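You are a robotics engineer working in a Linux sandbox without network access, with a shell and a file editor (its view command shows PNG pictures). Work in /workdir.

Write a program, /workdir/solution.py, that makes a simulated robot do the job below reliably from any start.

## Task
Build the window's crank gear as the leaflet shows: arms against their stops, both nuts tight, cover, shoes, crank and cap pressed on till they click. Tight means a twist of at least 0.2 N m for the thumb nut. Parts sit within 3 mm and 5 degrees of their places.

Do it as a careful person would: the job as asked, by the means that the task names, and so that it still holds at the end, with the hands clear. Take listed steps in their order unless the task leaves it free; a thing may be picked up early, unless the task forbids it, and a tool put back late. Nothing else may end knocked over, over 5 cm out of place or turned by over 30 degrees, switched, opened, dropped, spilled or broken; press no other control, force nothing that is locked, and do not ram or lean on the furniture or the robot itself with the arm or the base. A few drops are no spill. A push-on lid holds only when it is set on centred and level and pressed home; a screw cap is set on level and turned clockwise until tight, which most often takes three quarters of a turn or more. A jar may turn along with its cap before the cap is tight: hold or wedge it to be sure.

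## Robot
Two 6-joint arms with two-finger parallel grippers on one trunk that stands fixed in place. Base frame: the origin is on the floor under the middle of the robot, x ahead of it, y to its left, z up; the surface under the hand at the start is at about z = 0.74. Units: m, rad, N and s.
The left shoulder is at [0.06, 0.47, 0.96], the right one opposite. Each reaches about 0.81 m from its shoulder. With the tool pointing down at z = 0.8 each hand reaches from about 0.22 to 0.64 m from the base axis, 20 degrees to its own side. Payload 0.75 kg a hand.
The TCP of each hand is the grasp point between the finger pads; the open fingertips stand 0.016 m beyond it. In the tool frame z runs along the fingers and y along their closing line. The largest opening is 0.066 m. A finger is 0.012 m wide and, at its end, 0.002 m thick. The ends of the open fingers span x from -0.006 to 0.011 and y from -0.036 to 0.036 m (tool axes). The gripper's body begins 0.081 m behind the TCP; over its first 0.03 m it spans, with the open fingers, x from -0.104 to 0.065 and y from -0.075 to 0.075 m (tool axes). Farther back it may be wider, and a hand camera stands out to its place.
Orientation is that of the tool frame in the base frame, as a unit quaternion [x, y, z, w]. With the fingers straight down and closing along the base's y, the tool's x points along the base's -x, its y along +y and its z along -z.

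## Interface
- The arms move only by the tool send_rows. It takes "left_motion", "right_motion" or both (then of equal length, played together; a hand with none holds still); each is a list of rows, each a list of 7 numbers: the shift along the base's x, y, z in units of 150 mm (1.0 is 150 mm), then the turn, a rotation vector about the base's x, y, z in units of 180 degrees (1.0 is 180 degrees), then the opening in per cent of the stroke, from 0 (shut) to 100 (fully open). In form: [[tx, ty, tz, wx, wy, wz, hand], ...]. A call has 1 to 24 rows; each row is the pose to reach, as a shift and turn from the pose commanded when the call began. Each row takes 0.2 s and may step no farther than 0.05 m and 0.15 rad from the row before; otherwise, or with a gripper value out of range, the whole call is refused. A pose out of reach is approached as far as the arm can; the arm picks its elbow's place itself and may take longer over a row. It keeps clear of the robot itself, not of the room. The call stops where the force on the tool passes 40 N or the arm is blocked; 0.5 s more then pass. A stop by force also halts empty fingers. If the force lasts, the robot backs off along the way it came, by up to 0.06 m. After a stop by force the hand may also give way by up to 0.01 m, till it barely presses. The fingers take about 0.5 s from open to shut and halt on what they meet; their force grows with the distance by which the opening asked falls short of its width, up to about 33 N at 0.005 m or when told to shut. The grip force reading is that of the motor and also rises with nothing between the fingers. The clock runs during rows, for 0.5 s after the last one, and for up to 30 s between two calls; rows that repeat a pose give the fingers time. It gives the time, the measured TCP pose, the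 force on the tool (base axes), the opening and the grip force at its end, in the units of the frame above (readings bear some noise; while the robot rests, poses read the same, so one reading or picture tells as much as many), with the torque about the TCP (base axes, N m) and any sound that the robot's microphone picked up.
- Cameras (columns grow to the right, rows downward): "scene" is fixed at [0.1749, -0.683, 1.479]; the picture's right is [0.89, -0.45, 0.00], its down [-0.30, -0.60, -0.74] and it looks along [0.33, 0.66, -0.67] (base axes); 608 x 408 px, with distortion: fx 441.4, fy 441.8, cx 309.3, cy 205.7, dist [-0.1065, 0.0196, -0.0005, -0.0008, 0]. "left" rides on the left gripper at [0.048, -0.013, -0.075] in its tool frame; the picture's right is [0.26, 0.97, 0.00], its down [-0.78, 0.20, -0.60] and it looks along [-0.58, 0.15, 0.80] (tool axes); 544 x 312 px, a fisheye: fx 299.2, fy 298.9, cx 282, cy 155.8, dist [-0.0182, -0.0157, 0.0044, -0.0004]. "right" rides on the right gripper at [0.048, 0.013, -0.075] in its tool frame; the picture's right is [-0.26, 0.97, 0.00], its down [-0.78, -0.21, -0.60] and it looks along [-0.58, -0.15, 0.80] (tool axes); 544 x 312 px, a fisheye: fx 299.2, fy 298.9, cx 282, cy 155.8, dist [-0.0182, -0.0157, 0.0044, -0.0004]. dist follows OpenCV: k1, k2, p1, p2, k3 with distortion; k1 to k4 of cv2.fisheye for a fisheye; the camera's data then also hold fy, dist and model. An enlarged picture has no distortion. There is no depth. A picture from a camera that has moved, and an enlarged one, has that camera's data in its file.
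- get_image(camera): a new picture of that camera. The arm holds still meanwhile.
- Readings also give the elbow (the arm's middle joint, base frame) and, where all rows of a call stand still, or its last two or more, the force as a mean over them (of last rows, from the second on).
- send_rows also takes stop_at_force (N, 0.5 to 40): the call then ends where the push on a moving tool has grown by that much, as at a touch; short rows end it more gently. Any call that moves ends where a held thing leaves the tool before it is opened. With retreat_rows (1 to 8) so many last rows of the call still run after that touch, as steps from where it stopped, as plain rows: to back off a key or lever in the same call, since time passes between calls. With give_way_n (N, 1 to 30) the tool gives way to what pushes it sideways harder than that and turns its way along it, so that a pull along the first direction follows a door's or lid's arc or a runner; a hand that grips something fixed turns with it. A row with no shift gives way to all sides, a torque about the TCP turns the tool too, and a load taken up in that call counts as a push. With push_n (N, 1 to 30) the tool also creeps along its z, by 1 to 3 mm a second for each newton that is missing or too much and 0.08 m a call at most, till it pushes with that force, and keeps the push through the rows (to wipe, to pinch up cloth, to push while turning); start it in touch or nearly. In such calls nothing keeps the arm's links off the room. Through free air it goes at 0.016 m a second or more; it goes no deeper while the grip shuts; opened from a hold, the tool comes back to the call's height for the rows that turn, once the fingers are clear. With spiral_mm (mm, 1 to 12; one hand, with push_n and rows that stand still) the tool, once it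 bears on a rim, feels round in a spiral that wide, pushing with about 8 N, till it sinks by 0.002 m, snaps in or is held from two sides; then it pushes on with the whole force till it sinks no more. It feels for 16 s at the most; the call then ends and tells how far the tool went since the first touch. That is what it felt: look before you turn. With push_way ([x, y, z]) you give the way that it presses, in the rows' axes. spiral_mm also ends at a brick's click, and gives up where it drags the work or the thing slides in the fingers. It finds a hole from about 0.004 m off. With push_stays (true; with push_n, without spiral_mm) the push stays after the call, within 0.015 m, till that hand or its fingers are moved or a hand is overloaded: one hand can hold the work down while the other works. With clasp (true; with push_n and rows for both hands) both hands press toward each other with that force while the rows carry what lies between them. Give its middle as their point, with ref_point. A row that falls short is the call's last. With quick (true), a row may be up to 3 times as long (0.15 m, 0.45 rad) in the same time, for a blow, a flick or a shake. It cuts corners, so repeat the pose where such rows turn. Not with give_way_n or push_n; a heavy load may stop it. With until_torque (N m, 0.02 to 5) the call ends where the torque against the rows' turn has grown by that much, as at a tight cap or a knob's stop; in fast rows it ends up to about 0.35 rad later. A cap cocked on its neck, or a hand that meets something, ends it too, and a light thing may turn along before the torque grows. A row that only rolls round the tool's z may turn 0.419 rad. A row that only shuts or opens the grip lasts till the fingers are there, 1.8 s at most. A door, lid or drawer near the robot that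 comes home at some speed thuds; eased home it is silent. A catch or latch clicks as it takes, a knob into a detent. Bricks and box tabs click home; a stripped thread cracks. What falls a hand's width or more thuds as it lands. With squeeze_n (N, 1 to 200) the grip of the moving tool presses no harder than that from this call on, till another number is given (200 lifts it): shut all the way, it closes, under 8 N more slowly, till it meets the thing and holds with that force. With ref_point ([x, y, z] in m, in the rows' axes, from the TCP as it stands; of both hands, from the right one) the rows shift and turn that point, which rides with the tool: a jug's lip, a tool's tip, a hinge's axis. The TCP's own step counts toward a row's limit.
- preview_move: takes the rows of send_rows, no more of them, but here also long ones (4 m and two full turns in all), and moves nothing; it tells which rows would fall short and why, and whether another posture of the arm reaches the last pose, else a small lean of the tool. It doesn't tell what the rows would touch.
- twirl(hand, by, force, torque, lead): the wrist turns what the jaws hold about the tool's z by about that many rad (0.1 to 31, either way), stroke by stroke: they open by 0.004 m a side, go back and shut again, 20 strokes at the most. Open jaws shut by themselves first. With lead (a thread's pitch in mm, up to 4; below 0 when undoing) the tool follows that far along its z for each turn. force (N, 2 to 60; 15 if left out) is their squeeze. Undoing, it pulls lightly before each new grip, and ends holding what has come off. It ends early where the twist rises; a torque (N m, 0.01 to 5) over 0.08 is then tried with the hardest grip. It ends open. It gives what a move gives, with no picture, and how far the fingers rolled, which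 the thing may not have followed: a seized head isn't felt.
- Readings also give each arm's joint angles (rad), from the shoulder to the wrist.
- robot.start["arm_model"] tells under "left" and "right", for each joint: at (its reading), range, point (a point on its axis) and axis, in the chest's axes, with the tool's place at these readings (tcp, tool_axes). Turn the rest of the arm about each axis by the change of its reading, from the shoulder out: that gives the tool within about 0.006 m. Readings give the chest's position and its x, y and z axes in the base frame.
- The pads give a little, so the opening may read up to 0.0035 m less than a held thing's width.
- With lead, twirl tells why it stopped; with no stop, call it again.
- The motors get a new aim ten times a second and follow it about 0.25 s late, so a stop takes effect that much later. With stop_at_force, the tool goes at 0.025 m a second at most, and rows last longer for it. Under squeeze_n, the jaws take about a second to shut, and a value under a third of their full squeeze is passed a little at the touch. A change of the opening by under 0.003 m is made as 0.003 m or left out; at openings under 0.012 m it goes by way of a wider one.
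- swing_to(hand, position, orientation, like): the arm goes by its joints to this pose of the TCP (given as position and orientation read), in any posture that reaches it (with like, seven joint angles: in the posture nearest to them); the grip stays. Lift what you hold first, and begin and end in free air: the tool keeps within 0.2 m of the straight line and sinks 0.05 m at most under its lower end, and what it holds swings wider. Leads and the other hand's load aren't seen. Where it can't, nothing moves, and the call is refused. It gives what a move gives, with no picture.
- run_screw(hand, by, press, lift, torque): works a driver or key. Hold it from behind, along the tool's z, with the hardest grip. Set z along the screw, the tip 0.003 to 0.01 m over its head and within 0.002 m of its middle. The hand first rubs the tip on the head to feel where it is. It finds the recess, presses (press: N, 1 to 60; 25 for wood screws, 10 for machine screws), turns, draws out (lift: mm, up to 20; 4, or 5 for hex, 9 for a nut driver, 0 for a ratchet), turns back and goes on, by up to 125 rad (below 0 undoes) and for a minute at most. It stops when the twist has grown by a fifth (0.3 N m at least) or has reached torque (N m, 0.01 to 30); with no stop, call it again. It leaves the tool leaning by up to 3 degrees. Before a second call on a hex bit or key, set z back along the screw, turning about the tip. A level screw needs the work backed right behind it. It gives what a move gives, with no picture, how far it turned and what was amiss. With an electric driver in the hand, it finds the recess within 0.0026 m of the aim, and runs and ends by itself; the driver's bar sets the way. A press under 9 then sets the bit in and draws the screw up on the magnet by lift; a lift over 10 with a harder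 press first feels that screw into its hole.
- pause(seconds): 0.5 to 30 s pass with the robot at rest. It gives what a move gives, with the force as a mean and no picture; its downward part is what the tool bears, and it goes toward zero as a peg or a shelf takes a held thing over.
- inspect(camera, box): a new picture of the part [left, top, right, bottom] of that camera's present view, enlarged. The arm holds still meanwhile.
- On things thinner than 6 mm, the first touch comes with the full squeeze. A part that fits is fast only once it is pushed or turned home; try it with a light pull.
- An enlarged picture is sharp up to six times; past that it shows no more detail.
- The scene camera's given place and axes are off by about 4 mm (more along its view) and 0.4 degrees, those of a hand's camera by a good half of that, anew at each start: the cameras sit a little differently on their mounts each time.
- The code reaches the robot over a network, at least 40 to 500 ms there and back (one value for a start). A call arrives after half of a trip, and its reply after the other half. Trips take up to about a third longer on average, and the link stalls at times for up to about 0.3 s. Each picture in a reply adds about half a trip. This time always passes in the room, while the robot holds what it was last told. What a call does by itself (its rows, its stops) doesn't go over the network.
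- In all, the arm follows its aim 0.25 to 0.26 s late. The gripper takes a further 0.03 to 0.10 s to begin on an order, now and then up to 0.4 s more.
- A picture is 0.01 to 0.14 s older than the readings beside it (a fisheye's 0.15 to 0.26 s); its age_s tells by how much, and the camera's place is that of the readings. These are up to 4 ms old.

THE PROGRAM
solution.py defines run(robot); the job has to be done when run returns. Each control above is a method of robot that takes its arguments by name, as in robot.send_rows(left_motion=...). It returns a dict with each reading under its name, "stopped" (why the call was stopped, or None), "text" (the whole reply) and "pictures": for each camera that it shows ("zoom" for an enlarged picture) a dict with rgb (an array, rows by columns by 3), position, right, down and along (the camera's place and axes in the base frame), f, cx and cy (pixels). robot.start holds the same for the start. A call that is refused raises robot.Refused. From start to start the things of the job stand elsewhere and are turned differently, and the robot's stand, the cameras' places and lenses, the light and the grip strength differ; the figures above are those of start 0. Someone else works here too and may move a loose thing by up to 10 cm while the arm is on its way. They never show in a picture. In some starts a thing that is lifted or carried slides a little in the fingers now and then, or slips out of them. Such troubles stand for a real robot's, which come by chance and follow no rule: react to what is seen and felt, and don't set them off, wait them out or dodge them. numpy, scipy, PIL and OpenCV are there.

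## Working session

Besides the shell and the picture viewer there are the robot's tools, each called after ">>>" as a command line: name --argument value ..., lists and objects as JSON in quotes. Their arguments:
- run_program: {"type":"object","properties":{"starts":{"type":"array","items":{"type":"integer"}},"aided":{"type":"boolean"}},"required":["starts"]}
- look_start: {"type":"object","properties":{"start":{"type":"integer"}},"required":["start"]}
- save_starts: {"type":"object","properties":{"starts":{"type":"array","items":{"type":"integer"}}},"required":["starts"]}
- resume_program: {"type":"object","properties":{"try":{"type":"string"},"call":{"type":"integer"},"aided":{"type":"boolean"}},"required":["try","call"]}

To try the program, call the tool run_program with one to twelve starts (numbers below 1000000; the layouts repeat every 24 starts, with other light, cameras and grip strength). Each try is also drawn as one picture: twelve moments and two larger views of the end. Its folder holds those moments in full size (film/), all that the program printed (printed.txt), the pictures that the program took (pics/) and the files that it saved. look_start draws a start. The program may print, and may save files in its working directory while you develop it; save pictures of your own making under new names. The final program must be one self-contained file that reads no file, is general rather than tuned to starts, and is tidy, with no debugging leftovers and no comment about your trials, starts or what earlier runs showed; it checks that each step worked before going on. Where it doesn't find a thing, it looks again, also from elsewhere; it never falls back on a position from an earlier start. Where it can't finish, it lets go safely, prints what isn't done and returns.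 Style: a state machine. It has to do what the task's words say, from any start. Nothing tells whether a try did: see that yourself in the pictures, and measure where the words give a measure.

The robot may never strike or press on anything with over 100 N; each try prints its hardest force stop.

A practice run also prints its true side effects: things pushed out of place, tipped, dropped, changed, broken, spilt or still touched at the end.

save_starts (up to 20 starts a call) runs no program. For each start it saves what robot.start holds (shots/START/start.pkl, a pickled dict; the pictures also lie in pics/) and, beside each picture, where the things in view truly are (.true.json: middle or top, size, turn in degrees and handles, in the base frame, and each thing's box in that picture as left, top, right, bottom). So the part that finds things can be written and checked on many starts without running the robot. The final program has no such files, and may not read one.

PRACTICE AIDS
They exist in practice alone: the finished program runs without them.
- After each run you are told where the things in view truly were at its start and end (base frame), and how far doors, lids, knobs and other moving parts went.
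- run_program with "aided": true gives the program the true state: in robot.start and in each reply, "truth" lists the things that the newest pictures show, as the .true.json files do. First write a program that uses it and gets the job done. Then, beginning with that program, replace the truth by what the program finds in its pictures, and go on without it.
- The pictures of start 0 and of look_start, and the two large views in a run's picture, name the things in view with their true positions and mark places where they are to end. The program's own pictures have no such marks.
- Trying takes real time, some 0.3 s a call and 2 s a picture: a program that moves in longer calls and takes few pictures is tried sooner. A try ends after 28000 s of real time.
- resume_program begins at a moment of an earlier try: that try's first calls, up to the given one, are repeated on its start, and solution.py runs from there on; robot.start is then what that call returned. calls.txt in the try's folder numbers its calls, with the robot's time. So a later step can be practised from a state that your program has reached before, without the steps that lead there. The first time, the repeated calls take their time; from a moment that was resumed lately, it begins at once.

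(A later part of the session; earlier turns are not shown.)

```bash
cd /workdir && cat src/j_handling.py
```

```text
# ---------------------------------------------------------------- taking and placing

class Search:
    """Where a hole may be, along and across the tool's heading, after the tries that missed it."""

    def __init__(self):
        ticks = np.arange(-5, 5.1, 0.25) * MM
        self.spots = np.stack(np.meshgrid(ticks, ticks), -1).reshape(-1, 2)
        self.chances = (1 + norm(self.spots / [0.7 * MM, 0.4 * MM]) ** 2 / 4) ** -3

    def miss(self, track):
        track = np.vstack([np.linspace(a, b, 6) for a, b in zip(track, track[1:] + track[-1:])])
        self.chances *= 1 - 0.8 * np.exp(-(norm(self.spots[:, None] - track).min(1) / (0.55 * MM)) ** 4)

    def best(self):
        return self.spots[cv2.GaussianBlur(self.chances.reshape(41, 41), (0, 0), 3, sigmaY=2).argmax()]


class Handler(Cell):
    """Takes parts up and puts them down, by the eye in the hand.

    The part in the hand has a pose in the camera's frame: as it was grasped, and as it was last seen."""

    def __init__(self, robot):
        super().__init__(robot)
        self.part, self.grasp, self.grasped, self.seen, self.clarity = None, None, None, None, 0

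    @property
    def held(self):
        """The held part's pose in the tool's frame."""
        return self.busy.eye() @ self.seen

    def carried(self, q=None):
        return self.busy.tool(q) @ self.held

    def tool_for(self, pose):
        return pose @ inverse(self.held)

    def reach(self, part, move):
        """Brings the fingers to a part that lies where it was last seen. Gives the pose in which they find it."""
        def look():
            view = arm.picture()
            fit = locate([view], kind.shape, move.start, part.doubt(0.002, 0.02), self.others(part))
            note("take", view, [(kind, fit.pose)], score=fit.score, twist=fit.twist, swell=fit.swell)  # dev
            if fit.score < 0.4:
                raise Setback(f"the {kind.name} is not under the hand")
            return fit.pose

        arm, grasp, kind = move.arm, move.grasp, part.kind
        self.engage(arm)
        tool, ground = move.start @ grasp.pose, self.terrain(part).ground
        clear = max(0, part.points[:, 2].max() - carry(tool, grasp.points)[:, 2].min()) + 0.008
        for back in np.arange(0.035, 0.15, 0.01):
            before = raised(tool, clear + 0.005) @ frame([0, 0, -back])
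            points = carry(before, grasp.points)
            if (points[:, 2] > ground(points) - 0.01).all():
                break
        arm.travel(arm.joints(before), grasp.opening)
        arm.travel(arm.joints(raised(look() @ grasp.pose, clear)), ground=lambda points: ground(points) - 0.01)
        pose = look()
        for leeway in (1, 1, 1.2, 1.5, 2):
            miss = arm.land(raised(pose @ grasp.pose, grasp.dip))
            if grasp.dip and abs(miss[:3] @ tool[:3, 1]) < 2 * MM:
                arm.glide(pose @ grasp.pose, stride=0.004)
            pose = look()
            miss = gap(arm.tool(), pose @ grasp.pose)[:3] @ rot_z(heading_of(tool))
            note("landed", miss=miss)  # dev
            if (np.abs(miss) < leeway * grasp.leeway).all():
                return pose
        raise Setback(f"the fingers do not get to the {kind.name}")

    def grab(self, part, move):
        """Closes the fingers on a part."""
        arm, grasp = move.arm, move.grasp
        pose = self.reach(part, move)
        arm.grip(0)
        note("closed", width=arm.width, want=grasp.width)  # dev
        if not -4.5 * MM < arm.width - grasp.width < 1.5 * MM or arm.width < 1 * MM:
            raise Setback(f"the fingers missed the {part.kind.name}")
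        tool = arm.tool()
        part.pose = frame(tool[:3, 1] * (inverse(grasp.pose) - inverse(tool) @ pose)[1, 3]) @ pose
        self.part, self.grasp, self.clarity = part, grasp, 0.7
        self.seen = self.grasped = inverse(tool @ arm.eye()) @ part.pose
        arm.load, arm.girth, arm.clicks = carry(self.held, part.kind.shape.sample), max(1 * MM, arm.width - 3 * MM), 0

    def take(self, part, move):
        self.grab(part, move)
        move.arm.glide(raised(move.arm.tool(), 0.02), stride=0.01)
        self.study(move.arm.picture())

    def study(self, view):
        """Finds how the part sits in the fingers: as it was grasped, or else as it has slid or pivoted since."""
        kind, tool = self.part.kind, self.busy.tool(view.q)
        guess, toe, axes = view.pose @ self.grasped, carry(tool, TOE), np.kron(np.eye(2), tool[:3, :3])
        tight = spreads(*[0.0005] * 3, 0.012, 0.012, 0.015 if kind.period_at(guess) else 1e-4)
        loose = axes @ spreads(0.003, 0.0005, 0.003, 0.03, 0.08, 0.03) @ axes.T
        fit = locate([view], kind.shape, guess, tight, pivot=toe)
        tilts = [0] if fit.score > self.clarity - 0.1 else np.arange(-0.6, 0.7, 0.2)
        slid = max((locate([view], kind.shape, about(toe, tilt * tool[:3, 1]) @ guess, loose, pivot=toe) for tilt in tilts),
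                   key=lambda f: f.score)
        note("study", view, [(kind, (slid if slid.score > fit.score + 0.08 else fit).pose)], score=fit.score, twist=fit.twist, lscore=slid.score, SLID=gap(slid.pose, guess) if slid.score > fit.score + 0.08 else None, width=self.busy.width)  # dev
        if slid.score > fit.score + 0.08:
            fit, self.grasped = slid, inverse(view.pose) @ slid.pose
        if fit.score < 0.35:
            raise Setback(f"the {kind.name} does not sit in the fingers as it should")
        self.seen, self.part.pose, self.clarity = inverse(view.pose) @ fit.pose, fit.pose, fit.score
        self.busy.load = carry(self.held, kind.shape.sample)

    def bearings(self, view=None):
        """Takes a picture at the jig, for the arm's errors and for the part in the hand."""
        arm = self.busy
        view = view or arm.picture()
        if self.part:
            self.part.pose = view.pose @ self.seen
        fit = arm.sight(view, *self.jig.body, self.bodies())
        note("sight", view, [(JIG, self.jig.pose)], **(dict(score=fit.score, twist=fit.twist, count=fit.count) if fit else {}))  # dev
        if self.part:
            self.study(view)
        return view

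    def entry(self, seat, views, before):
        """How far the way into a seat lies to its side, where the part goes onto a loose one."""
        under, point = seat.guide[0], np.array(seat.guide[1]) * MM
        guide, lever = under.part, under.kind is LEVER
        doubt = level_doubt(3e-4, 3e-4, *((0.003, 0.015) if lever else (0.02, 0.03)))
        foot = guide.pose[:3, 3] - UP * (0.05 if guide.kind is CRANK else 0)
        fit = locate(views, guide.kind.shape, guide.pose, doubt, self.others(guide), foot)
        aside = carry(fit.pose, point) - (self.jig.pose @ (seat if lever else under).pose)[:3, 3]
        note("guide", views[-1], [(guide.kind, fit.pose)], score=fit.score, twist=fit.twist, count=fit.count, aside=aside)  # dev
        return aside * [1, 1, 0] if fit.score > 0.4 else before

    def descend(self, goal, depth):
        """Lowers the held part along the upright through a pose until it is held up. Gives its height over the pose."""
        arm, before = self.busy, np.inf
        for _ in range(30):
            planned, height = (self.carried(q)[2, 3] - goal[2, 3] for q in (arm.plan, arm.q))
            note("down", planned=planned, off=np.r_[(self.carried()[:3, 3] - goal[:3, 3]) @ rot_z(heading_of(arm.tool())), gap(self.carried(), goal)[3:]], force=arm.force)  # dev
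            if height - planned > (3.5 * MM if before - height < 1.2 * MM else 7 * MM) or planned < depth + 0.3 * MM:
                return height
            before = height
            arm.glide(self.tool_for(raised(goal, max(planned - 3.5 * MM, depth))), stride=0.003)
        raise Setback(f"the {self.part.kind.name} cannot be lowered")

    def peck(self, goal, gate, search):
        """Sets the part on the rim just short of the likeliest spot and slides it across. True if it sinks in."""
        arm, turn = self.busy, rot_z(heading_of(self.tool_for(goal)))
        spot, track = search.best(), []
        arm.land(self.tool_for(frame(turn @ [spot[0] - 0.5 * MM, spot[1], gate + 1 * MM]) @ goal), 0.008)
        for ahead, below in np.array([(-0.5, 2.5), (0, 4.5), (1.5, 5), (3, 5), (4.5, 5)]) * MM:
            track.append((self.carried()[:3, 3] - goal[:3, 3]) @ turn)
            arm.glide(self.tool_for(frame(turn @ [spot[0] + ahead, spot[1], gate - below]) @ goal), stride=0.002)
            place = (self.carried()[:3, 3] - goal[:3, 3]) @ turn
            note("peck", spot=spot, was=track[-1] - [0, 0, gate], now=place - [0, 0, gate], force=arm.force)  # dev
            if place[2] < gate - 2.2 * MM:
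                return True
            if place[0] > spot[0] + 1.5 * MM:
                break
        search.miss([p[:2] for p in (*track, place)])
        return False

    def thread(self, seat, goal, gate, depth, views):
        """Brings the held part through one gate and on to a depth, feeling for the hole wherever it is held up."""
        arm, kind, search, aside = self.busy, seat.kind, Search(), np.zeros(3)
        for twist in 2 * (0, 0, 0.1, -0.1, 0):
            aim, guided = goal @ frame(axes=rot_z(twist * (kind is SPINDLE))), seat.guide and gate == seat.gates[0]
            if guided:
                arm.glide(self.tool_for(frame(aside + UP * (gate + 0.013)) @ aim), stride=0.01)
            views.append(self.bearings())
            aside = self.entry(seat, views, aside) if guided else np.zeros(3)
            if self.peck(frame(aside) @ aim, gate, search):
                if not guided or kind is SHOE:
                    aim = frame([*self.carried()[:2, 3], aim[2, 3]], aim[:3, :3])
                height = self.descend(aim, depth)
                if height < max(depth + 4 * MM, seat.drop + 2.5 * MM, 10.5 * MM * (not seat.fast)):
                    return height
                if height < gate - 4 * MM:
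                    search, gate = Search(), height
            views = []
        raise Setback(f"the {kind.name} does not go in")

    def insert(self, seat, goal):
        """Carries the held part to its seat and brings it down there. Gives the height at which it comes to rest."""
        arm = self.busy
        arm.travel(arm.joints(self.tool_for(raised(goal, seat.gates[0] + 0.026))), ground=self.terrain(self.part).ground)
        views = [self.bearings()]
        if not seat.guide:
            arm.glide(self.tool_for(raised(goal, seat.gates[0] + 0.013)), stride=0.015)
        for gate, depth in zip(seat.gates, [*(seat.gates[1:] + 0.011), seat.drop - 6 * MM]):
            height = self.thread(seat, goal, gate, depth, views)
        return height

    def drop_load(self):
        """Notes that the hand no longer holds the part."""
        self.part.pose = self.carried()
        self.part, self.busy.load, self.busy.girth = None, np.empty((0, 3)), -np.inf

    def withdraw(self, part, opening):
        """Stops pushing, sets the fingers and lifts them clear of a part."""
        arm = self.busy
        arm.ease()
        clear = part.points[:, 2].max() - arm.lowest(arm.q) + 0.008
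        arm.glide(raised(arm.tool(), max(clear, 0.008)), opening=opening, stride=0.01)

    def let_go(self):
        part = self.part
        self.drop_load()
        self.withdraw(part, self.grasp.release)

    def set_down(self, goal):
        """Carries the held part to a free place and sets it down there."""
        arm, part = self.busy, self.part
        arm.travel(arm.joints(self.tool_for(raised(goal, 0.018))), ground=self.terrain(part).ground)
        self.study(arm.picture())
        arm.land(self.tool_for(raised(goal, 2 * MM)), 0.008)
        self.descend(goal, -4 * MM)
        self.let_go()
        part.pose = frame([*part.pose[:2, 3], goal[2, 3]], goal[:3, :3])

    def put_back(self, tool):
        """Lowers the held part under a pose of the tool until it is held up, and lets it go whatever happens."""
        arm = self.busy
        with contextlib.suppress(Setback):
            arm.travel(arm.joints(raised(tool, 0.02)), ground=self.terrain(self.part).ground)
        with contextlib.suppress(Setback):
            self.descend(self.carried(arm.plan), TABLE - 0.006 - arm.lowest(arm.plan))
        self.let_go()


# ---------------------------------------------------------------- making fast

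PITCH, THREAD = 1.25 * MM, 7.5 * MM      # a thumb nut starts so high over its seat
SNUG, TIGHT = 0.15, 0.3                  # N m beyond the arm's own friction


class Fitter(Handler):
    """Checks, presses, screws and aligns the parts that are on the jig."""

    def examine(self, part, doubt, pivot, near=False):
        """Where a part on the jig is within a doubt, seen from where the hand is or else from a new viewpoint; or None."""
        for swing in (None, 0, 0.6, -0.6)[not near:]:
            view = self.busy.picture() if swing is None else self.view_of(part.middle, 0.2, 0.2, swing)
            if view:
                fit = locate([self.bearings(view)], *part.body, doubt, self.others(part), pivot)
                misfit = colour_misfit([view], Part(part.kind, fit.pose))
                note("check", view, [(part.kind, fit.pose)], score=fit.score, twist=fit.twist, misfit=misfit)  # dev
                if fit.score > 0.45 and not 4 < misfit < np.inf:
                    return fit.pose
        return None

    def swing_of(self, seat, pose):
        """The pivot of a toothed arm, its shoe or the crank, and the turn about it that is missing at this pose."""
        here = inverse(self.jig.pose) @ pose
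        if seat.kind is CRANK:
            return (self.jig.pose @ seat.pose)[:3, 3], wrap(yaw_of(seat.pose) - yaw_of(here))
        lever = seat if seat.kind is LEVER else seat.guide[0]
        end = carry(here, [ARM_PIN * MM * (seat is lever), 0, 0])
        return (self.jig.pose @ lever.pose)[:3, 3], np.sign(end[0]) * (STOPPED - end[1] / MM) / ARM_PIN

    def swing(self, seat):
        """Turns the crank in the hand the way it should point, or a toothed arm till it bears on its stop."""
        arm = self.busy
        arm.ease()
        pivot, turn = self.swing_of(seat, self.carried())
        if seat.kind is not CRANK:
            turn -= np.sign(seat.pose[0, 3]) * np.radians(1.3)
        arm.glide(about(pivot, turn * UP) @ arm.tool(), stride=0.001)
        note("swing", turn=float(turn), left=float(self.swing_of(seat, self.carried())[1]))  # dev

    def snap(self, goal):
        """Presses the held part home where it stands."""
        self.busy.press(self.tool_for(frame(self.carried()[:3, 3], goal[:3, :3])), (8, 11, 14, 16))

    def snap_centred(self, goal):
        """Presses home a held part that has play and clicks only in the middle, setting it there anew for each try."""
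        arm, aim = self.busy, raised(goal, 1 * MM)
        for leeway in (1 * MM, 0, 0, 0):
            for _ in range(4):
                if arm.clicks or norm(gap(self.carried(), aim) * [1, 1, 0.3, 0, 0, 0.05]) < leeway:
                    break
                arm.land(self.tool_for(aim), 0.004)
                note("centre", off=gap(self.carried(), goal))  # dev
                leeway = max(leeway + 0.2 * MM, 1 * MM)
            arm.press(self.tool_for(frame([*aim[:2, 3], self.carried()[2, 3]], aim[:3, :3])), (8, 11, 14, 17, 20))
            if arm.clicks:
                break
            aside = np.clip(-0.5 * gap(self.carried(), goal)[:2], -0.7 * MM, 0.7 * MM)
            aim = frame([*aside, 1 * MM]) @ goal
            self.study(arm.picture())

    def press_home(self, part, move):
        """Presses on a part with the fingertips. True if it clicks."""
        arm = move.arm
        pose = self.reach(part, move)
        arm.clicks = 0
        arm.press(pose @ move.grasp.pose, (5, 10, 15, 19, 23, 27, 31, 35))
        arm.glide(raised(arm.tool(), 0.02), stride=0.01)
        return arm.clicks > 0

    def strokes(self, nut, counts):
        """The move and the falling headings with which a nut is best turned, in strokes of about so many tenths of a rad."""
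        terrain, headings, found = self.terrain(nut), -np.arange(-np.pi, np.pi, 0.1), []
        poses = np.array([frame(nut.pose[:3, 3], rot_z(heading)) for heading in headings])
        for grasp in nudges_of(NUT):
            for arm, prices in zip(self.arms, tool_prices(self.arms, poses @ grasp.pose, grasp, terrain, 0.01)):
                for count in counts:
                    runs = np.lib.stride_tricks.sliding_window_view(prices, count)
                    totals = runs.mean(1) + 0.3 * runs.max(1) + (80 + 70 * lean_of(grasp.pose) ** 2) / count
                    first = totals.argmin()
                    move = Move(arm, grasp, poses[first], None, totals[first] + (arm is not self.busy))
                    found.append((move, headings[first:first + count]))
        move, headings = min(found, key=lambda entry: entry[0].price)
        note("range", side=move.arm.side, lo=float(headings[-1]), hi=float(headings[0]), lean=float(np.degrees(lean_of(move.grasp.pose))), price=float(move.price))  # dev
        if move.price > NEVER / 4:
            raise Setback("the fingers have no room to turn the thumb nut")
        return move, headings

    def turn(self, nut, grasp, first, last, opening):
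        """Sets the fingers and takes them round a nut from one heading to another.

        Gives the twist that the arm then feels, or None where the stroke was cut short."""
        arm, place = self.busy, nut.pose[:3, 3]
        headings = np.linspace(first, last, 2 + int(abs(first - last) / 0.05))
        went = arm.follow([arm.joints(frame(place, rot_z(heading)) @ grasp.pose) for heading in headings], opening)
        twist = arm.torque[2] + np.cross(arm.tool()[:3, 3] - place, arm.force)[2]
        note("turn", to=float(last), off=gap(arm.tool(), arm.tool(arm.plan))[[0, 1, 2, 5]], twist=float(twist), tq=float(arm.torque[2]), f=arm.force, width=arm.width)  # dev
        if opening == 0 and abs(arm.width - grasp.width) > 4.5 * MM:
            raise Setback("the fingers lost the thumb nut")
        if opening > 0 and not went:
            raise Setback("the open fingers do not get round the thumb nut")
        return twist if went else None

    def turn_back(self, nut, grasp, last, first):
        """Opens the fingers and takes them back round a nut for a new stroke."""
        self.turn(nut, grasp, last, first, grasp.release)
        start = frame(nut.pose[:3, 3], rot_z(first)) @ grasp.pose
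        if norm(gap(self.busy.tool(), start)[:3]) > 2.5 * MM:
            self.busy.land(start, 0.004)

    def gauge(self, nut, goal):
        """How high a nut stands over its seat, as a new picture shows it."""
        view = self.bearings()
        fit = locate([view], *nut.body, level_doubt(3e-4, 0.002, 0.005, 1e-4), self.others(nut))
        note("height", view, [(nut.kind, fit.pose)], score=fit.score, twist=fit.twist, height=fit.pose[2, 3] - goal[2, 3])  # dev
        if fit.score < 0.4:
            raise Setback("the thumb nut is not between the fingers")
        nut.pose = raised(goal, fit.pose[2, 3] - goal[2, 3])
        return fit.pose[2, 3] - goal[2, 3]

    def run_down(self, nut, goal):
        """Turns a nut down its thread in long strokes until it nearly bears."""
        move, headings = self.strokes(nut, (28, 24, 20, 16, 12, 8))
        self.reach(nut, move)
        height = self.gauge(nut, goal)
        for _ in range(12):
            before = height
            for _ in range(3):
                span = min(headings[0] - headings[-1], WHOLE * (height - 0.4 * MM) / PITCH)
                if span > 0.3:
                    self.turn(nut, move.grasp, headings[0], headings[0] - span, 0)
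                    height -= PITCH * span / WHOLE
                    nut.pose = raised(goal, height)
                    self.turn_back(nut, move.grasp, headings[0] - span, headings[0])
            expected, height = before - height, self.gauge(nut, goal)
            if height < 0.7 * MM:
                return self.withdraw(nut, move.grasp.release)
            if before - height < 0.3 * expected - 0.2 * MM:
                break
        raise Setback("the thumb nut does not go down its thread")

    def tighten(self, nut, goal):
        """Turns a nut in short steps until it is tight, or is snug and the fingers slide round it again and again."""
        move, headings = self.strokes(nut, (13,))
        marks, grasp = headings[::3], move.grasp
        self.reach(nut, move)
        self.gauge(nut, goal)
        friction = [self.turn(nut, grasp, a, b, grasp.release) for a, b in zip(marks, marks[1:])]
        last, peaks_felt = marks[-1], []
        for _ in range(12):
            self.turn_back(nut, grasp, last, marks[0])
            twists = [0]
            for first, last, idle in zip(marks, marks[1:], friction):
                twist = self.turn(nut, grasp, first, last, 0)
                twists.append(0 if twist is None else twist - idle)
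                if twist is None or twists[-1] > TIGHT or twists[-2] > SNUG:
                    break
            note("tighten", twists=[round(float(t), 2) for t in twists[1:]])  # dev
            peaks_felt.append(max(twists))
            if peaks_felt[-1] > TIGHT or sum(peak > SNUG for peak in peaks_felt) == 4:
                self.busy.ease()
                self.busy.grip(grasp.release)
                if self.gauge(nut, goal) > 0.7 * MM:
                    break
                return self.withdraw(nut, grasp.release)
        raise Setback("the thumb nut does not get tight")
```

```bash
cd /workdir && python dev/brief.py '024*' | cut -c1-200 | head -150
```

```text
## 024_start0
 <19 survey n=16>
34 114s bearing l2.0 L35 . <50 SETBACK what the left hand held has slipped out>
59 188s bearing l3.0 L18  <62 SETBACK the bearing is not under the hand> <71 SETBACK there is no way to take the bearing to its pl>
79 262s bearing l4.9m0 L0. ..v-2.0 
121 351s bearing r10.3 L-4 .ppppv4.8  chk0.77[0.3 1.3 4.9 -0.0]
176 460s bushing l3.4 L35 ..pv16.2 pv1.2  chk0.62[0.3 -24.0 3.7 0.0]
225 552s bushing r2.0 L24 . <241 SETBACK what the right hand held has slipped out> chk0.21[-7.7 3.3 -9.0 -0.0] chk0.13[1.6 1.6 6.6 -0.0] chk0.12[5.0 -11.2 0.7 -0.0] chk0.14[4.1 -5.3 13.3 -0.0] <251 SE
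259 633s er ring r0.0m0 L10 .v0.8 
285 686s umb nut r0.7m0 L17 .v1.1 
311 741s umb nut r0.0m0 L10 .v0.7 
337 791s umb nut r0.0m0 L9. .v0.9 
363 841s umb nut r0.0m0 L10 .v1.0 
389 890s umb nut r0.0m0 L10 .v0.6 
415 940s umb nut r0.0m0 L9. .v0.8 
441 991s umb nut r0.0m0 L10 .v0.5 
467 1041s umb nut r0.0m0 L10 .v0.8 
493 1094s umb nut r0.0m0 L10 .v0.6 
519 1145s umb nut r0.0m0 L10 .v0.6 
545 1197s umb nut r0.0m0 L10 .v0.7 
571 1247s umb nut r0.0m0 L9. .v0.8 
597 1297s umb nut r0.0m0 L10 .v0.8 
623 1348s umb nut r0.0m0 L9. .
## 024_start3
v{}  <18 survey n=15>
38 170s bearing r0.5 L24 .. <59 SETBACK what the right hand held has slipped out>
68 235s bearing r1.1 L30 .pv6.8  chk0.72[0.2 -0.2 8.2 0.0]
110 323s bushing l3.1 L35 ..pv-0.2  chk0.64[0.7 -13.1 -2.2 -0.0]
154 411s bushing r1.9 L24 . <170 SETBACK what the right hand held has slipped out> chk0.41[-0.1 -5.3 22.5 0.0] chk0.32[1.3 19.1 -3.7 -0.0] chk0.42[-4.2 -13.8 -24.4 -0.0] chk0.25[0.0 -6.9 3.4 0.0] <180
188 502s bushing r5.0 L15 .pv23.5 pv1.0  chk0.56[0.2 2.5 8.5 0.0]
236 601s hed arm r1.6m0 L0. . <251 SETBACK what the right hand held has slipped out>
260 658s hed arm r10.0 L28 ..pv0.4  chk0.62[0.5 4.5 0.4 24.0]
299 738s hed arm r1.6 L24 . <315 SETBACK what the right hand held has slipped out>
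324 797s hed arm r2.0 L30 .pv0.2  chk0.58[-0.6 4.8 -19.4 -16.4]
359 863s er ring r1.8 L24 . <375 SETBACK what the right hand held has slipped out> chk0.71[0.6 -9.2 18.4 0.0]
381 906s er ring r3.8m0 L0. .v0.1 
407 957s er ring r2.3 L35 .pv0.5  chk0.70[0.7 -9.8 5.6 -0.0]
440 1024s spindle l0.9 L35 . <457 event ['stopped in row 6 (left hand): the held thin> <458 SETBACK what the left hand held has slipped out> <492 survey n=16> <522 SETBACK the cap is not where it was>
540 1790s shoe r0.0m0 L9. .v0.1 
566 1846s shoe r1.5m0 L24 ...v-0.0 
602 1924s umb nut r0.0m0 L10 .v-0.1 
628 1975s umb nut r0.0m0 L10 .v-0.2 
654 2025s umb nut r0.0m0 L10 .v-0.2 
680 2075s umb nut r0.0m0 L10 ..v-0.1 
711 2134s umb nut r0.0m0 L10 ..v0.1 
742 2194s umb nut r0.0m0 L10 .v-0.2 
768 2245s umb nut r0.0m0 L9. .v-0.1 
794 2295s umb nut r0.0m0 L10 ..v-0.0 
825 2355s umb nut r0.0m0 L10 ..v0.0 
856 2414s umb nut r0.0m0 L10 .v0.1 
882 2465s umb nut r0.0m0 L10 .v0.0 
908 2516s umb nut r0.0m0 L10 .v0.3 
934 2566s umb nut r0.0m0 L10 .
## 024_start5
v{}  <14 survey n=17>
26 97s bearing l0.4 L24 .pv5.3  chk0.71[0.3 9.5 13.3 0.0]
57 143s bushing l3.5 L35 .ppv-0.4  chk0.62[0.5 -11.6 2.8 -0.0]
101 210s bushing l2.9 L30 .pv0.6  chk0.65[1.0 -0.3 -10.3 0.0]
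137 269s hed arm l9.5 L34 . <153 SETBACK what the left hand held has slipped out>
162 332s hed arm l11.6 L39 .. S[1 -1 -0 98 133 -0]pv-0.4  chk0.64[-0.2 -3.6 -2.4 -27.3] <201 SETBACK there is no way to take the toothed arm to it> <225 SETBACK there is no way to take the toothed arm
## 024_start7
 <17 survey n=16>
31 119s er ring l10.9m0 L45 ..... <61 SETBACK the fingers do not get to the spacer ring>
70 210s bearing l0.2 L16 .pv4.9  chk0.73[-0.6 2.3 -0.9 0.0]
100 263s bushing l2.2 L30 ... <126 SETBACK what the left hand held has slipped out>
135 344s bushing l3.1 L37 .pv0.3  chk0.65[0.6 -9.4 -0.6 -0.0]
171 409s bushing l2.5 L17 .pv0.5  chk0.53[0.3 -17.6 -3.2 -0.0]
219 514s hed arm r6.6 L35 . <235 SETBACK what the right hand held has slipped out>
244 577s hed arm r7.0 L40 .pv12.3 ppv12.7 pv7.6 pv0.0  chk0.60[0.1 11.0 20.2 -22.0]
311 717s hed arm r0.4m0 L-4 . <327 SETBACK what the right hand held has slipped out>
336 780s hed arm r0.5m0 L9. .v-1.1 
364 847s hed arm l1.1 L29 .pv12.7  S[-1 -2 2 -123 48 -48]pv0.5  chk0.60[0.5 -14.1 -3.4 27.9] <410 SETBACK there is no way to take the spacer ring to it> <416 SETBACK there is no way to take the spacer
## 024_start25
 <19 survey n=17>
31 100s bearing l0.3 L17  <35 SETBACK the bearing is not under the hand>
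44 127s bearing l0.5 L10 ..pv5.7  chk0.66[2.0 10.3 -14.5 0.0]
79 184s bushing l3.0 L30 ..ppppv-0.1  chk0.57[0.6 -14.9 -11.1 -0.0]
141 284s bushing l2.2 L17 . <157 SETBACK what the left hand held has slipped out> <164 SETBACK there is no way to take the bushing to its pl>
174 434s bushing l5.2 L16 .pv0.2  chk0.52[0.9 -8.6 -3.1 0.0]
222 526s hed arm l8.8 L30 .pv0.2  chk0.55[0.1 -1.8 -2.1 -16.9]
258 596s hed arm l1.5 L30 .pv0.3  chk0.47[-0.3 -6.8 -1.7 9.7]
295 663s er ring r5.3 L40 .ppppv3.1  chk0.63[0.4 -2.8 0.2 0.0]
346 747s er ring r0.1m0 L-0 . <362 SETBACK what the right hand held has slipped out>
374 805s er ring l4.1 L-3  <376 SETBACK the spacer ring is not under the hand>
385 845s er ring l3.3 L-3  <387 SETBACK the spacer ring is not under the hand>
410 1005s er ring l4.7 L-2  <413 SETBACK the spacer ring is not under the hand> <422 SETBACK the spacer ring is not where it was> <432 SETBACK the spacer ring is not where it was> <440 SETBACK there i
448 1166s er ring l9.3 L-4  <451 SETBACK the spacer ring is not under the hand>
## 024_start26
 <20 survey n=17>
32 92s bearing r1.0 L24 .pv4.5  chk0.70[1.2 -9.9 14.4 -0.0]
75 175s bushing l4.2 L34 . <91 SETBACK what the left hand held has slipped out>
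103 261s bushing r2.8 L30 .pv-1.0  chk0.51[0.6 -5.0 -3.5 -0.0] <136 SETBACK there is no way to take the bushing to its pl>
147 389s spindle l0.1m0 L16 .v24.8 
171 446s collar l0.0m0 L10 .v0.7 
197 498s umb nut l0.1m0 L17 .v1.1 
223 550s collar l0.0m0 L10 .v1.2 
249 601s collar l0.0m0 L10 .v1.2 
275 651s collar l0.0m0 L10 .v1.6 
301 700s collar l0.0m0 L10 .v1.2 
327 749s collar l0.0m0 L10 .v1.0 
353 798s collar l0.0m0 L10 ..v1.1 
384 856s collar l0.0m0 L10 .v1.0 
410 905s collar l0.0m0 L10 .v1.1 
436 955s collar l0.0m0 L10 .v1.4 
462 1005s collar l0.0m0 L10 .v1.3 
488 1055s collar l0.0m0 L10 .v0.9 
514 1104s collar l0.0m0 L10 .v1.0 
540 1153s collar l0.0m0 L10 .v1.2 
566 1203s collar l0.0m0 L10 ..v1.4 
597 1261s collar l0.0m0 L10 .
## 024_start30
v{}  <19 survey n=17>
32 103s bearing r0.5 L30 .pv4.7  chk0.76[0.4 -10.2 4.2 -0.0]
74 187s bushing l2.7 L30 .. <95 SETBACK what the left hand held has slipped out> chk0.36[-2.8 -6.1 -7.0 0.0] chk0.36[1.9 -13.1 -11.5 -0.0] chk0.32[1.2 -0.7 -6.9 0.0] chk0.34[1.0 -10.4 4.3 0.0] <105 SE
116 280s bushing r3.8 L15 .pv15.9 ppv-0.5  chk0.63[0.5 -5.1 1.4 0.0]
165 367s bushing l2.0 L17  <168 SETBACK the bushing is not under the hand>
177 406s bushing l2.2 L24 .pv0.2  chk0.71[1.0 -0.5 0.9 0.0]
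214 471s hed arm r1.4 L24 .pv1.4  chk0.58[-0.3 5.9 1.9 -2.2]
251 546s hed arm r1.1m0 L0. .v0.3 
281 619s hed arm l2.1 L34 .pv1.5  chk0.65[0.2 -4.8 13.0 14.7]
317 688s er ring r2.1 L24 . <333 SETBACK what the right hand held has slipped out>
342 737s er ring r3.0 L35 .pv0.1  chk0.70[0.5 -4.7 5.3 0.0] <373 SETBACK there is no way to take the spacer ring to it> <381 SETBACK there is no way to take the spacer ring to it>
389 850s er ring r6.0 L13 .. <410 SETBACK what the right hand held has slipped out> <417 SETBACK there is no way to take the spacer ring to it> <423 SETBACK there is no way to take the spacer ring to 
## 024_start32
 <20 survey n=17>
33 94s bearing r5.9 L39 . <49 SETBACK what the right hand held has slipped out>
58 159s bearing r7.1 L-3  <63 SETBACK the bearing is not under the hand>
80 324s bearing r8.9 L-3  <83 SETBACK the bearing is not under the hand>
92 372s bearing r12.0 L-3  <95 SETBACK the bearing is not under the hand>
108 483s bearing r2.3m0 L8.  <111 SETBACK the bearing is not under the hand> <120 SETBACK the spacer ring is not where it was>
128 560s bearing r2.9m0 L25  <131 SETBACK the bearing is not under the hand> <140 SETBACK there is no way to take the bearing to its pl>
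## 024_start33
 <17 survey n=16>
61 276s bearing r0.8m0 L-0 .v0.4 
90 347s bearing l0.1 L17 ..pv6.9  chk0.75[-0.0 7.1 14.2 0.0]
125 408s bushing l5.1 L35 .. <146 SETBACK what the left hand held has slipped out> chk0.24[-3.7 -4.4 3.1 0.0] chk0.19[5.1 1.0 14.4 0.0] chk0.15[6.4 -8.1 0.3 0.0] chk0.15[1.7 -0.9 0.6 0.0] <156 SETBACK
168 561s bushing l2.9 L30 ..pv0.1  chk0.63[0.3 -8.9 -13.0 -0.0]
209 642s hed arm l0.5m0 L23 .v0.6 
235 705s hed arm l0.0m0 L9. .v0.2 
261 768s hed arm l0.0m0 L9. .v0.3 
287 831s hed arm l0.0m0 L9. .v0.5 
313 893s hed arm l0.0m0 L10 .v0.5 
339 958s hed arm l0.0m0 L9. . <351 event ['stopped in row 7 (left hand): the held thin> <352 SETBACK what the left hand held has slipped out>
361 1022s cap l0.0m0 L9. .v0.3 
387 1076s cap l0.0m0 L9. .v0.3 
413 1127s cap l0.0m0 L9. .v0.4 
439 1182s cap l0.0m0 L9. .v0.6 
465 1235s cap l0.0m0 L9. .v0.4 
491 1288s cap l0.0m0 L9. .v1.0 
517 1341s cap l0.0m0 L9. .v0.3 
```

```bash
cd /workdir && cat dev/lib.py | head -90; cat dev/see.py; cat dev/drops.py; cat dev/t_route.py | head -50
```

```text
import glob,json,pickle,os,sys,time
ROOT='/workdir'
def source(skip=()): return ''.join(open(f).read() for f in sorted(glob.glob(ROOT+'/src/*.py')) if os.path.basename(f)[0] not in skip)
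for _f in sorted(glob.glob(ROOT+'/src/*.py')): exec(compile(open(_f).read(),_f,'exec'))
from mont import mont
def loadview(png):
    d=json.load(open(png[:-4]+'.json')); d['rgb']=cv2.imread(png)[...,::-1]; return View(d)
def draw(view,items,scale=2,crop=None,gamma=0.8):
    im=cv2.resize((255*(view.rgb[...,::-1]/255.)**gamma).astype(np.uint8),None,fx=scale,fy=scale,interpolation=cv2.INTER_CUBIC)
    cols=[(0,0,255),(0,255,0),(255,0,255),(0,255,255),(255,255,0)]
    for k,(s,T) in enumerate(items):
        P,_=view.outline(s,T,[b for b in items if b[1] is not T],3000)
        for u in view.project(carry(T,P)): cv2.circle(im,tuple(int(round(x)) for x in ((u+.5)*scale-.5)*4),2,cols[k%5],-1,shift=2)
    if crop is not None:
        c=(view.project(crop[0])*scale).astype(int); w,h=crop[1:]; im=cv2.getRectSubPix(im,(w,h),(float(c[0]),float(c[1])))
    return im
np.set_printoptions(precision=2,suppress=True,linewidth=170)
def loadlog(run):
    d=run if run.startswith('/') else glob.glob(f'{ROOT}/runs/{run}')[0]; L=pickle.load(open(d+'/log.pkl','rb'))
    F=sorted((f for f in glob.glob(d+'/pics/*.png') if not os.path.basename(f).startswith('000')),key=lambda f:int(os.path.basename(f).split('_')[0]))
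    for e,f in zip([e for e in L if e[0] in('inspect','get_image')],F): e[2]['file']=f
    return d,L
def logview(d,e):
    p=dict(list(e[2]['pictures'].values())[0]); p['rgb']=cv2.imread(e[2]['file'])[...,::-1]; return View(p)
def note(*a,**k): pass
def checkpoint(*a): pass
def thaw(blob):
    g=dict(globals()); s=open(ROOT+'/dev/rec.py').read(); exec(s[s.index('def all_grasps'):s.index('def checkpoint')],g); g['io']=__import__('io'); return g['thaw'](blob)
def jobat(L,call,name=None):
    e=[e for e in L if e[2]=='state' and e[3]<=call and name in(None,e[1]['state'])][-1]; j=Job.__new__(Job); j.__dict__.update(thaw(e[1]['blob'])); return j
"""see.py RUN call[:tag] ...  -> /tmp/m.png ; options s=scale w=width h=height raw=1 c=cols"""
from lib import *
KN={k.name:k for k in KINDS+[JIG]}
def picfiles(d,L):
    return {e[3]:e for e in L if e[0] in('inspect','get_image') and 'file' in e[2]}
def noteview(d,L,n,P=None):
    P=P or picfiles(d,L); v=logview(d,P[n['call']]); v.pose=n['cam']; v.q=n['q']
    e=P[n['call']]; side=e[1]['camera']
    w=[x[2][side+'_gripper_width'] for x in L if x[0] in('send_rows','swing_to','pause','start') and x[3]<=n['call']][-1] if side!='scene' else 0
    v.blockers=[(finger_shape(w),T) for T in n['blockers']]; v.width=w; return v
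if __name__=='__main__':
    o=dict(a.split('=') for a in sys.argv[2:] if '=' in a); d,L=loadlog(sys.argv[1]); P=picfiles(d,L); ims=[]
    s=float(o.get('s',3)); w=int(o.get('w',400)); h=int(o.get('h',330)); c=int(o.get('c',3))
    for a in [a for a in sys.argv[2:] if '=' not in a]:
        call,_,tag=a.partition(':'); N=[e for e in L if e[0]=='note' and e[1].get('call')==int(call) and e[2].startswith(tag)]
        n=N[0][1]; v=noteview(d,L,n,P); items=[(KN[k].shape,T) for k,T in n['items']]
        mid=carry(items[0][1],items[0][0].middle if 'o' not in o else np.zeros(3)) if items else None
        for it in ([[],items] if o.get('raw')=='2' else [[]] if o.get('raw') else [items]):
            im=draw(v,it,s,(mid,w,h) if w else None); cv2.putText(im,f'{call} {N[0][2]}',(3,14),0,.5,(0,255,255),1); ims.append(im)
    while len(ims)%c: ims.append(ims[0]*0)
    cv2.imwrite('/tmp/m.png',np.vstack([np.hstack(ims[i:i+c]) for i in range(0,len(ims),c)]))

_follow, _take, DROP = Arm.follow, Handler.take, dict(armed=False, seen=set(), rng=None)
def _take2(self, part, move):
    _take(self, part, move)
    if DROP['rng'] is None: DROP['rng'] = np.random.default_rng(int(abs(self.jig.pose[0, 3]) * 1e7))
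    DROP['armed'] = id(self.seat) not in DROP['seen'] and DROP['rng'].random() < 0.4
    DROP['seen'].add(id(self.seat))
def _follow2(self, path, opening=None, stride=0.044, push=np.zeros(6)):
    if DROP['armed'] and len(self.load) and stride == 0.03:
        DROP['armed'] = False
        _follow(self, path[:DROP['rng'].integers(1, len(path) + 1)], None, stride)
        note('DROP', at=self.tool()[:3, 3] - [0.5, 0, TABLE]); self.grip(min(STROKE, self.width + 0.012)); self.grip(0)
    return _follow(self, path, opening, stride, push)
Arm.follow, Handler.take = _follow2, _take2
from t_survey import *
for k in map(int,sys.argv[1:]):
    c=cell(k); j=Job(Stub(k)); j.jig,j.parts,j.board=c.jig,c.parts,c.board; t0=time.time(); s=''
    for _ in range(60):
        if all(x.done for x in j.seats): break
        try: j.pick()
        except Setback as e: s+=f' <{e}>'; j.seat.done=True; continue
        m,p=j.move,j.chosen; j.busy=m.arm; s+=f" {p.kind.name[-4:]}:{m.arm.side[0]}{m.price:.0f}"+('' if j.direct else '!' if j.aside else '>')
        if j.direct: j.settle(); j.seat.done=True; p.pose=raised(m.goal,-j.seat.drop)
        else: p.pose=m.goal
    print(k,c.jig.pose[:2,3].round(2),f'{time.time()-t0:.0f}s',s,flush=True)
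```

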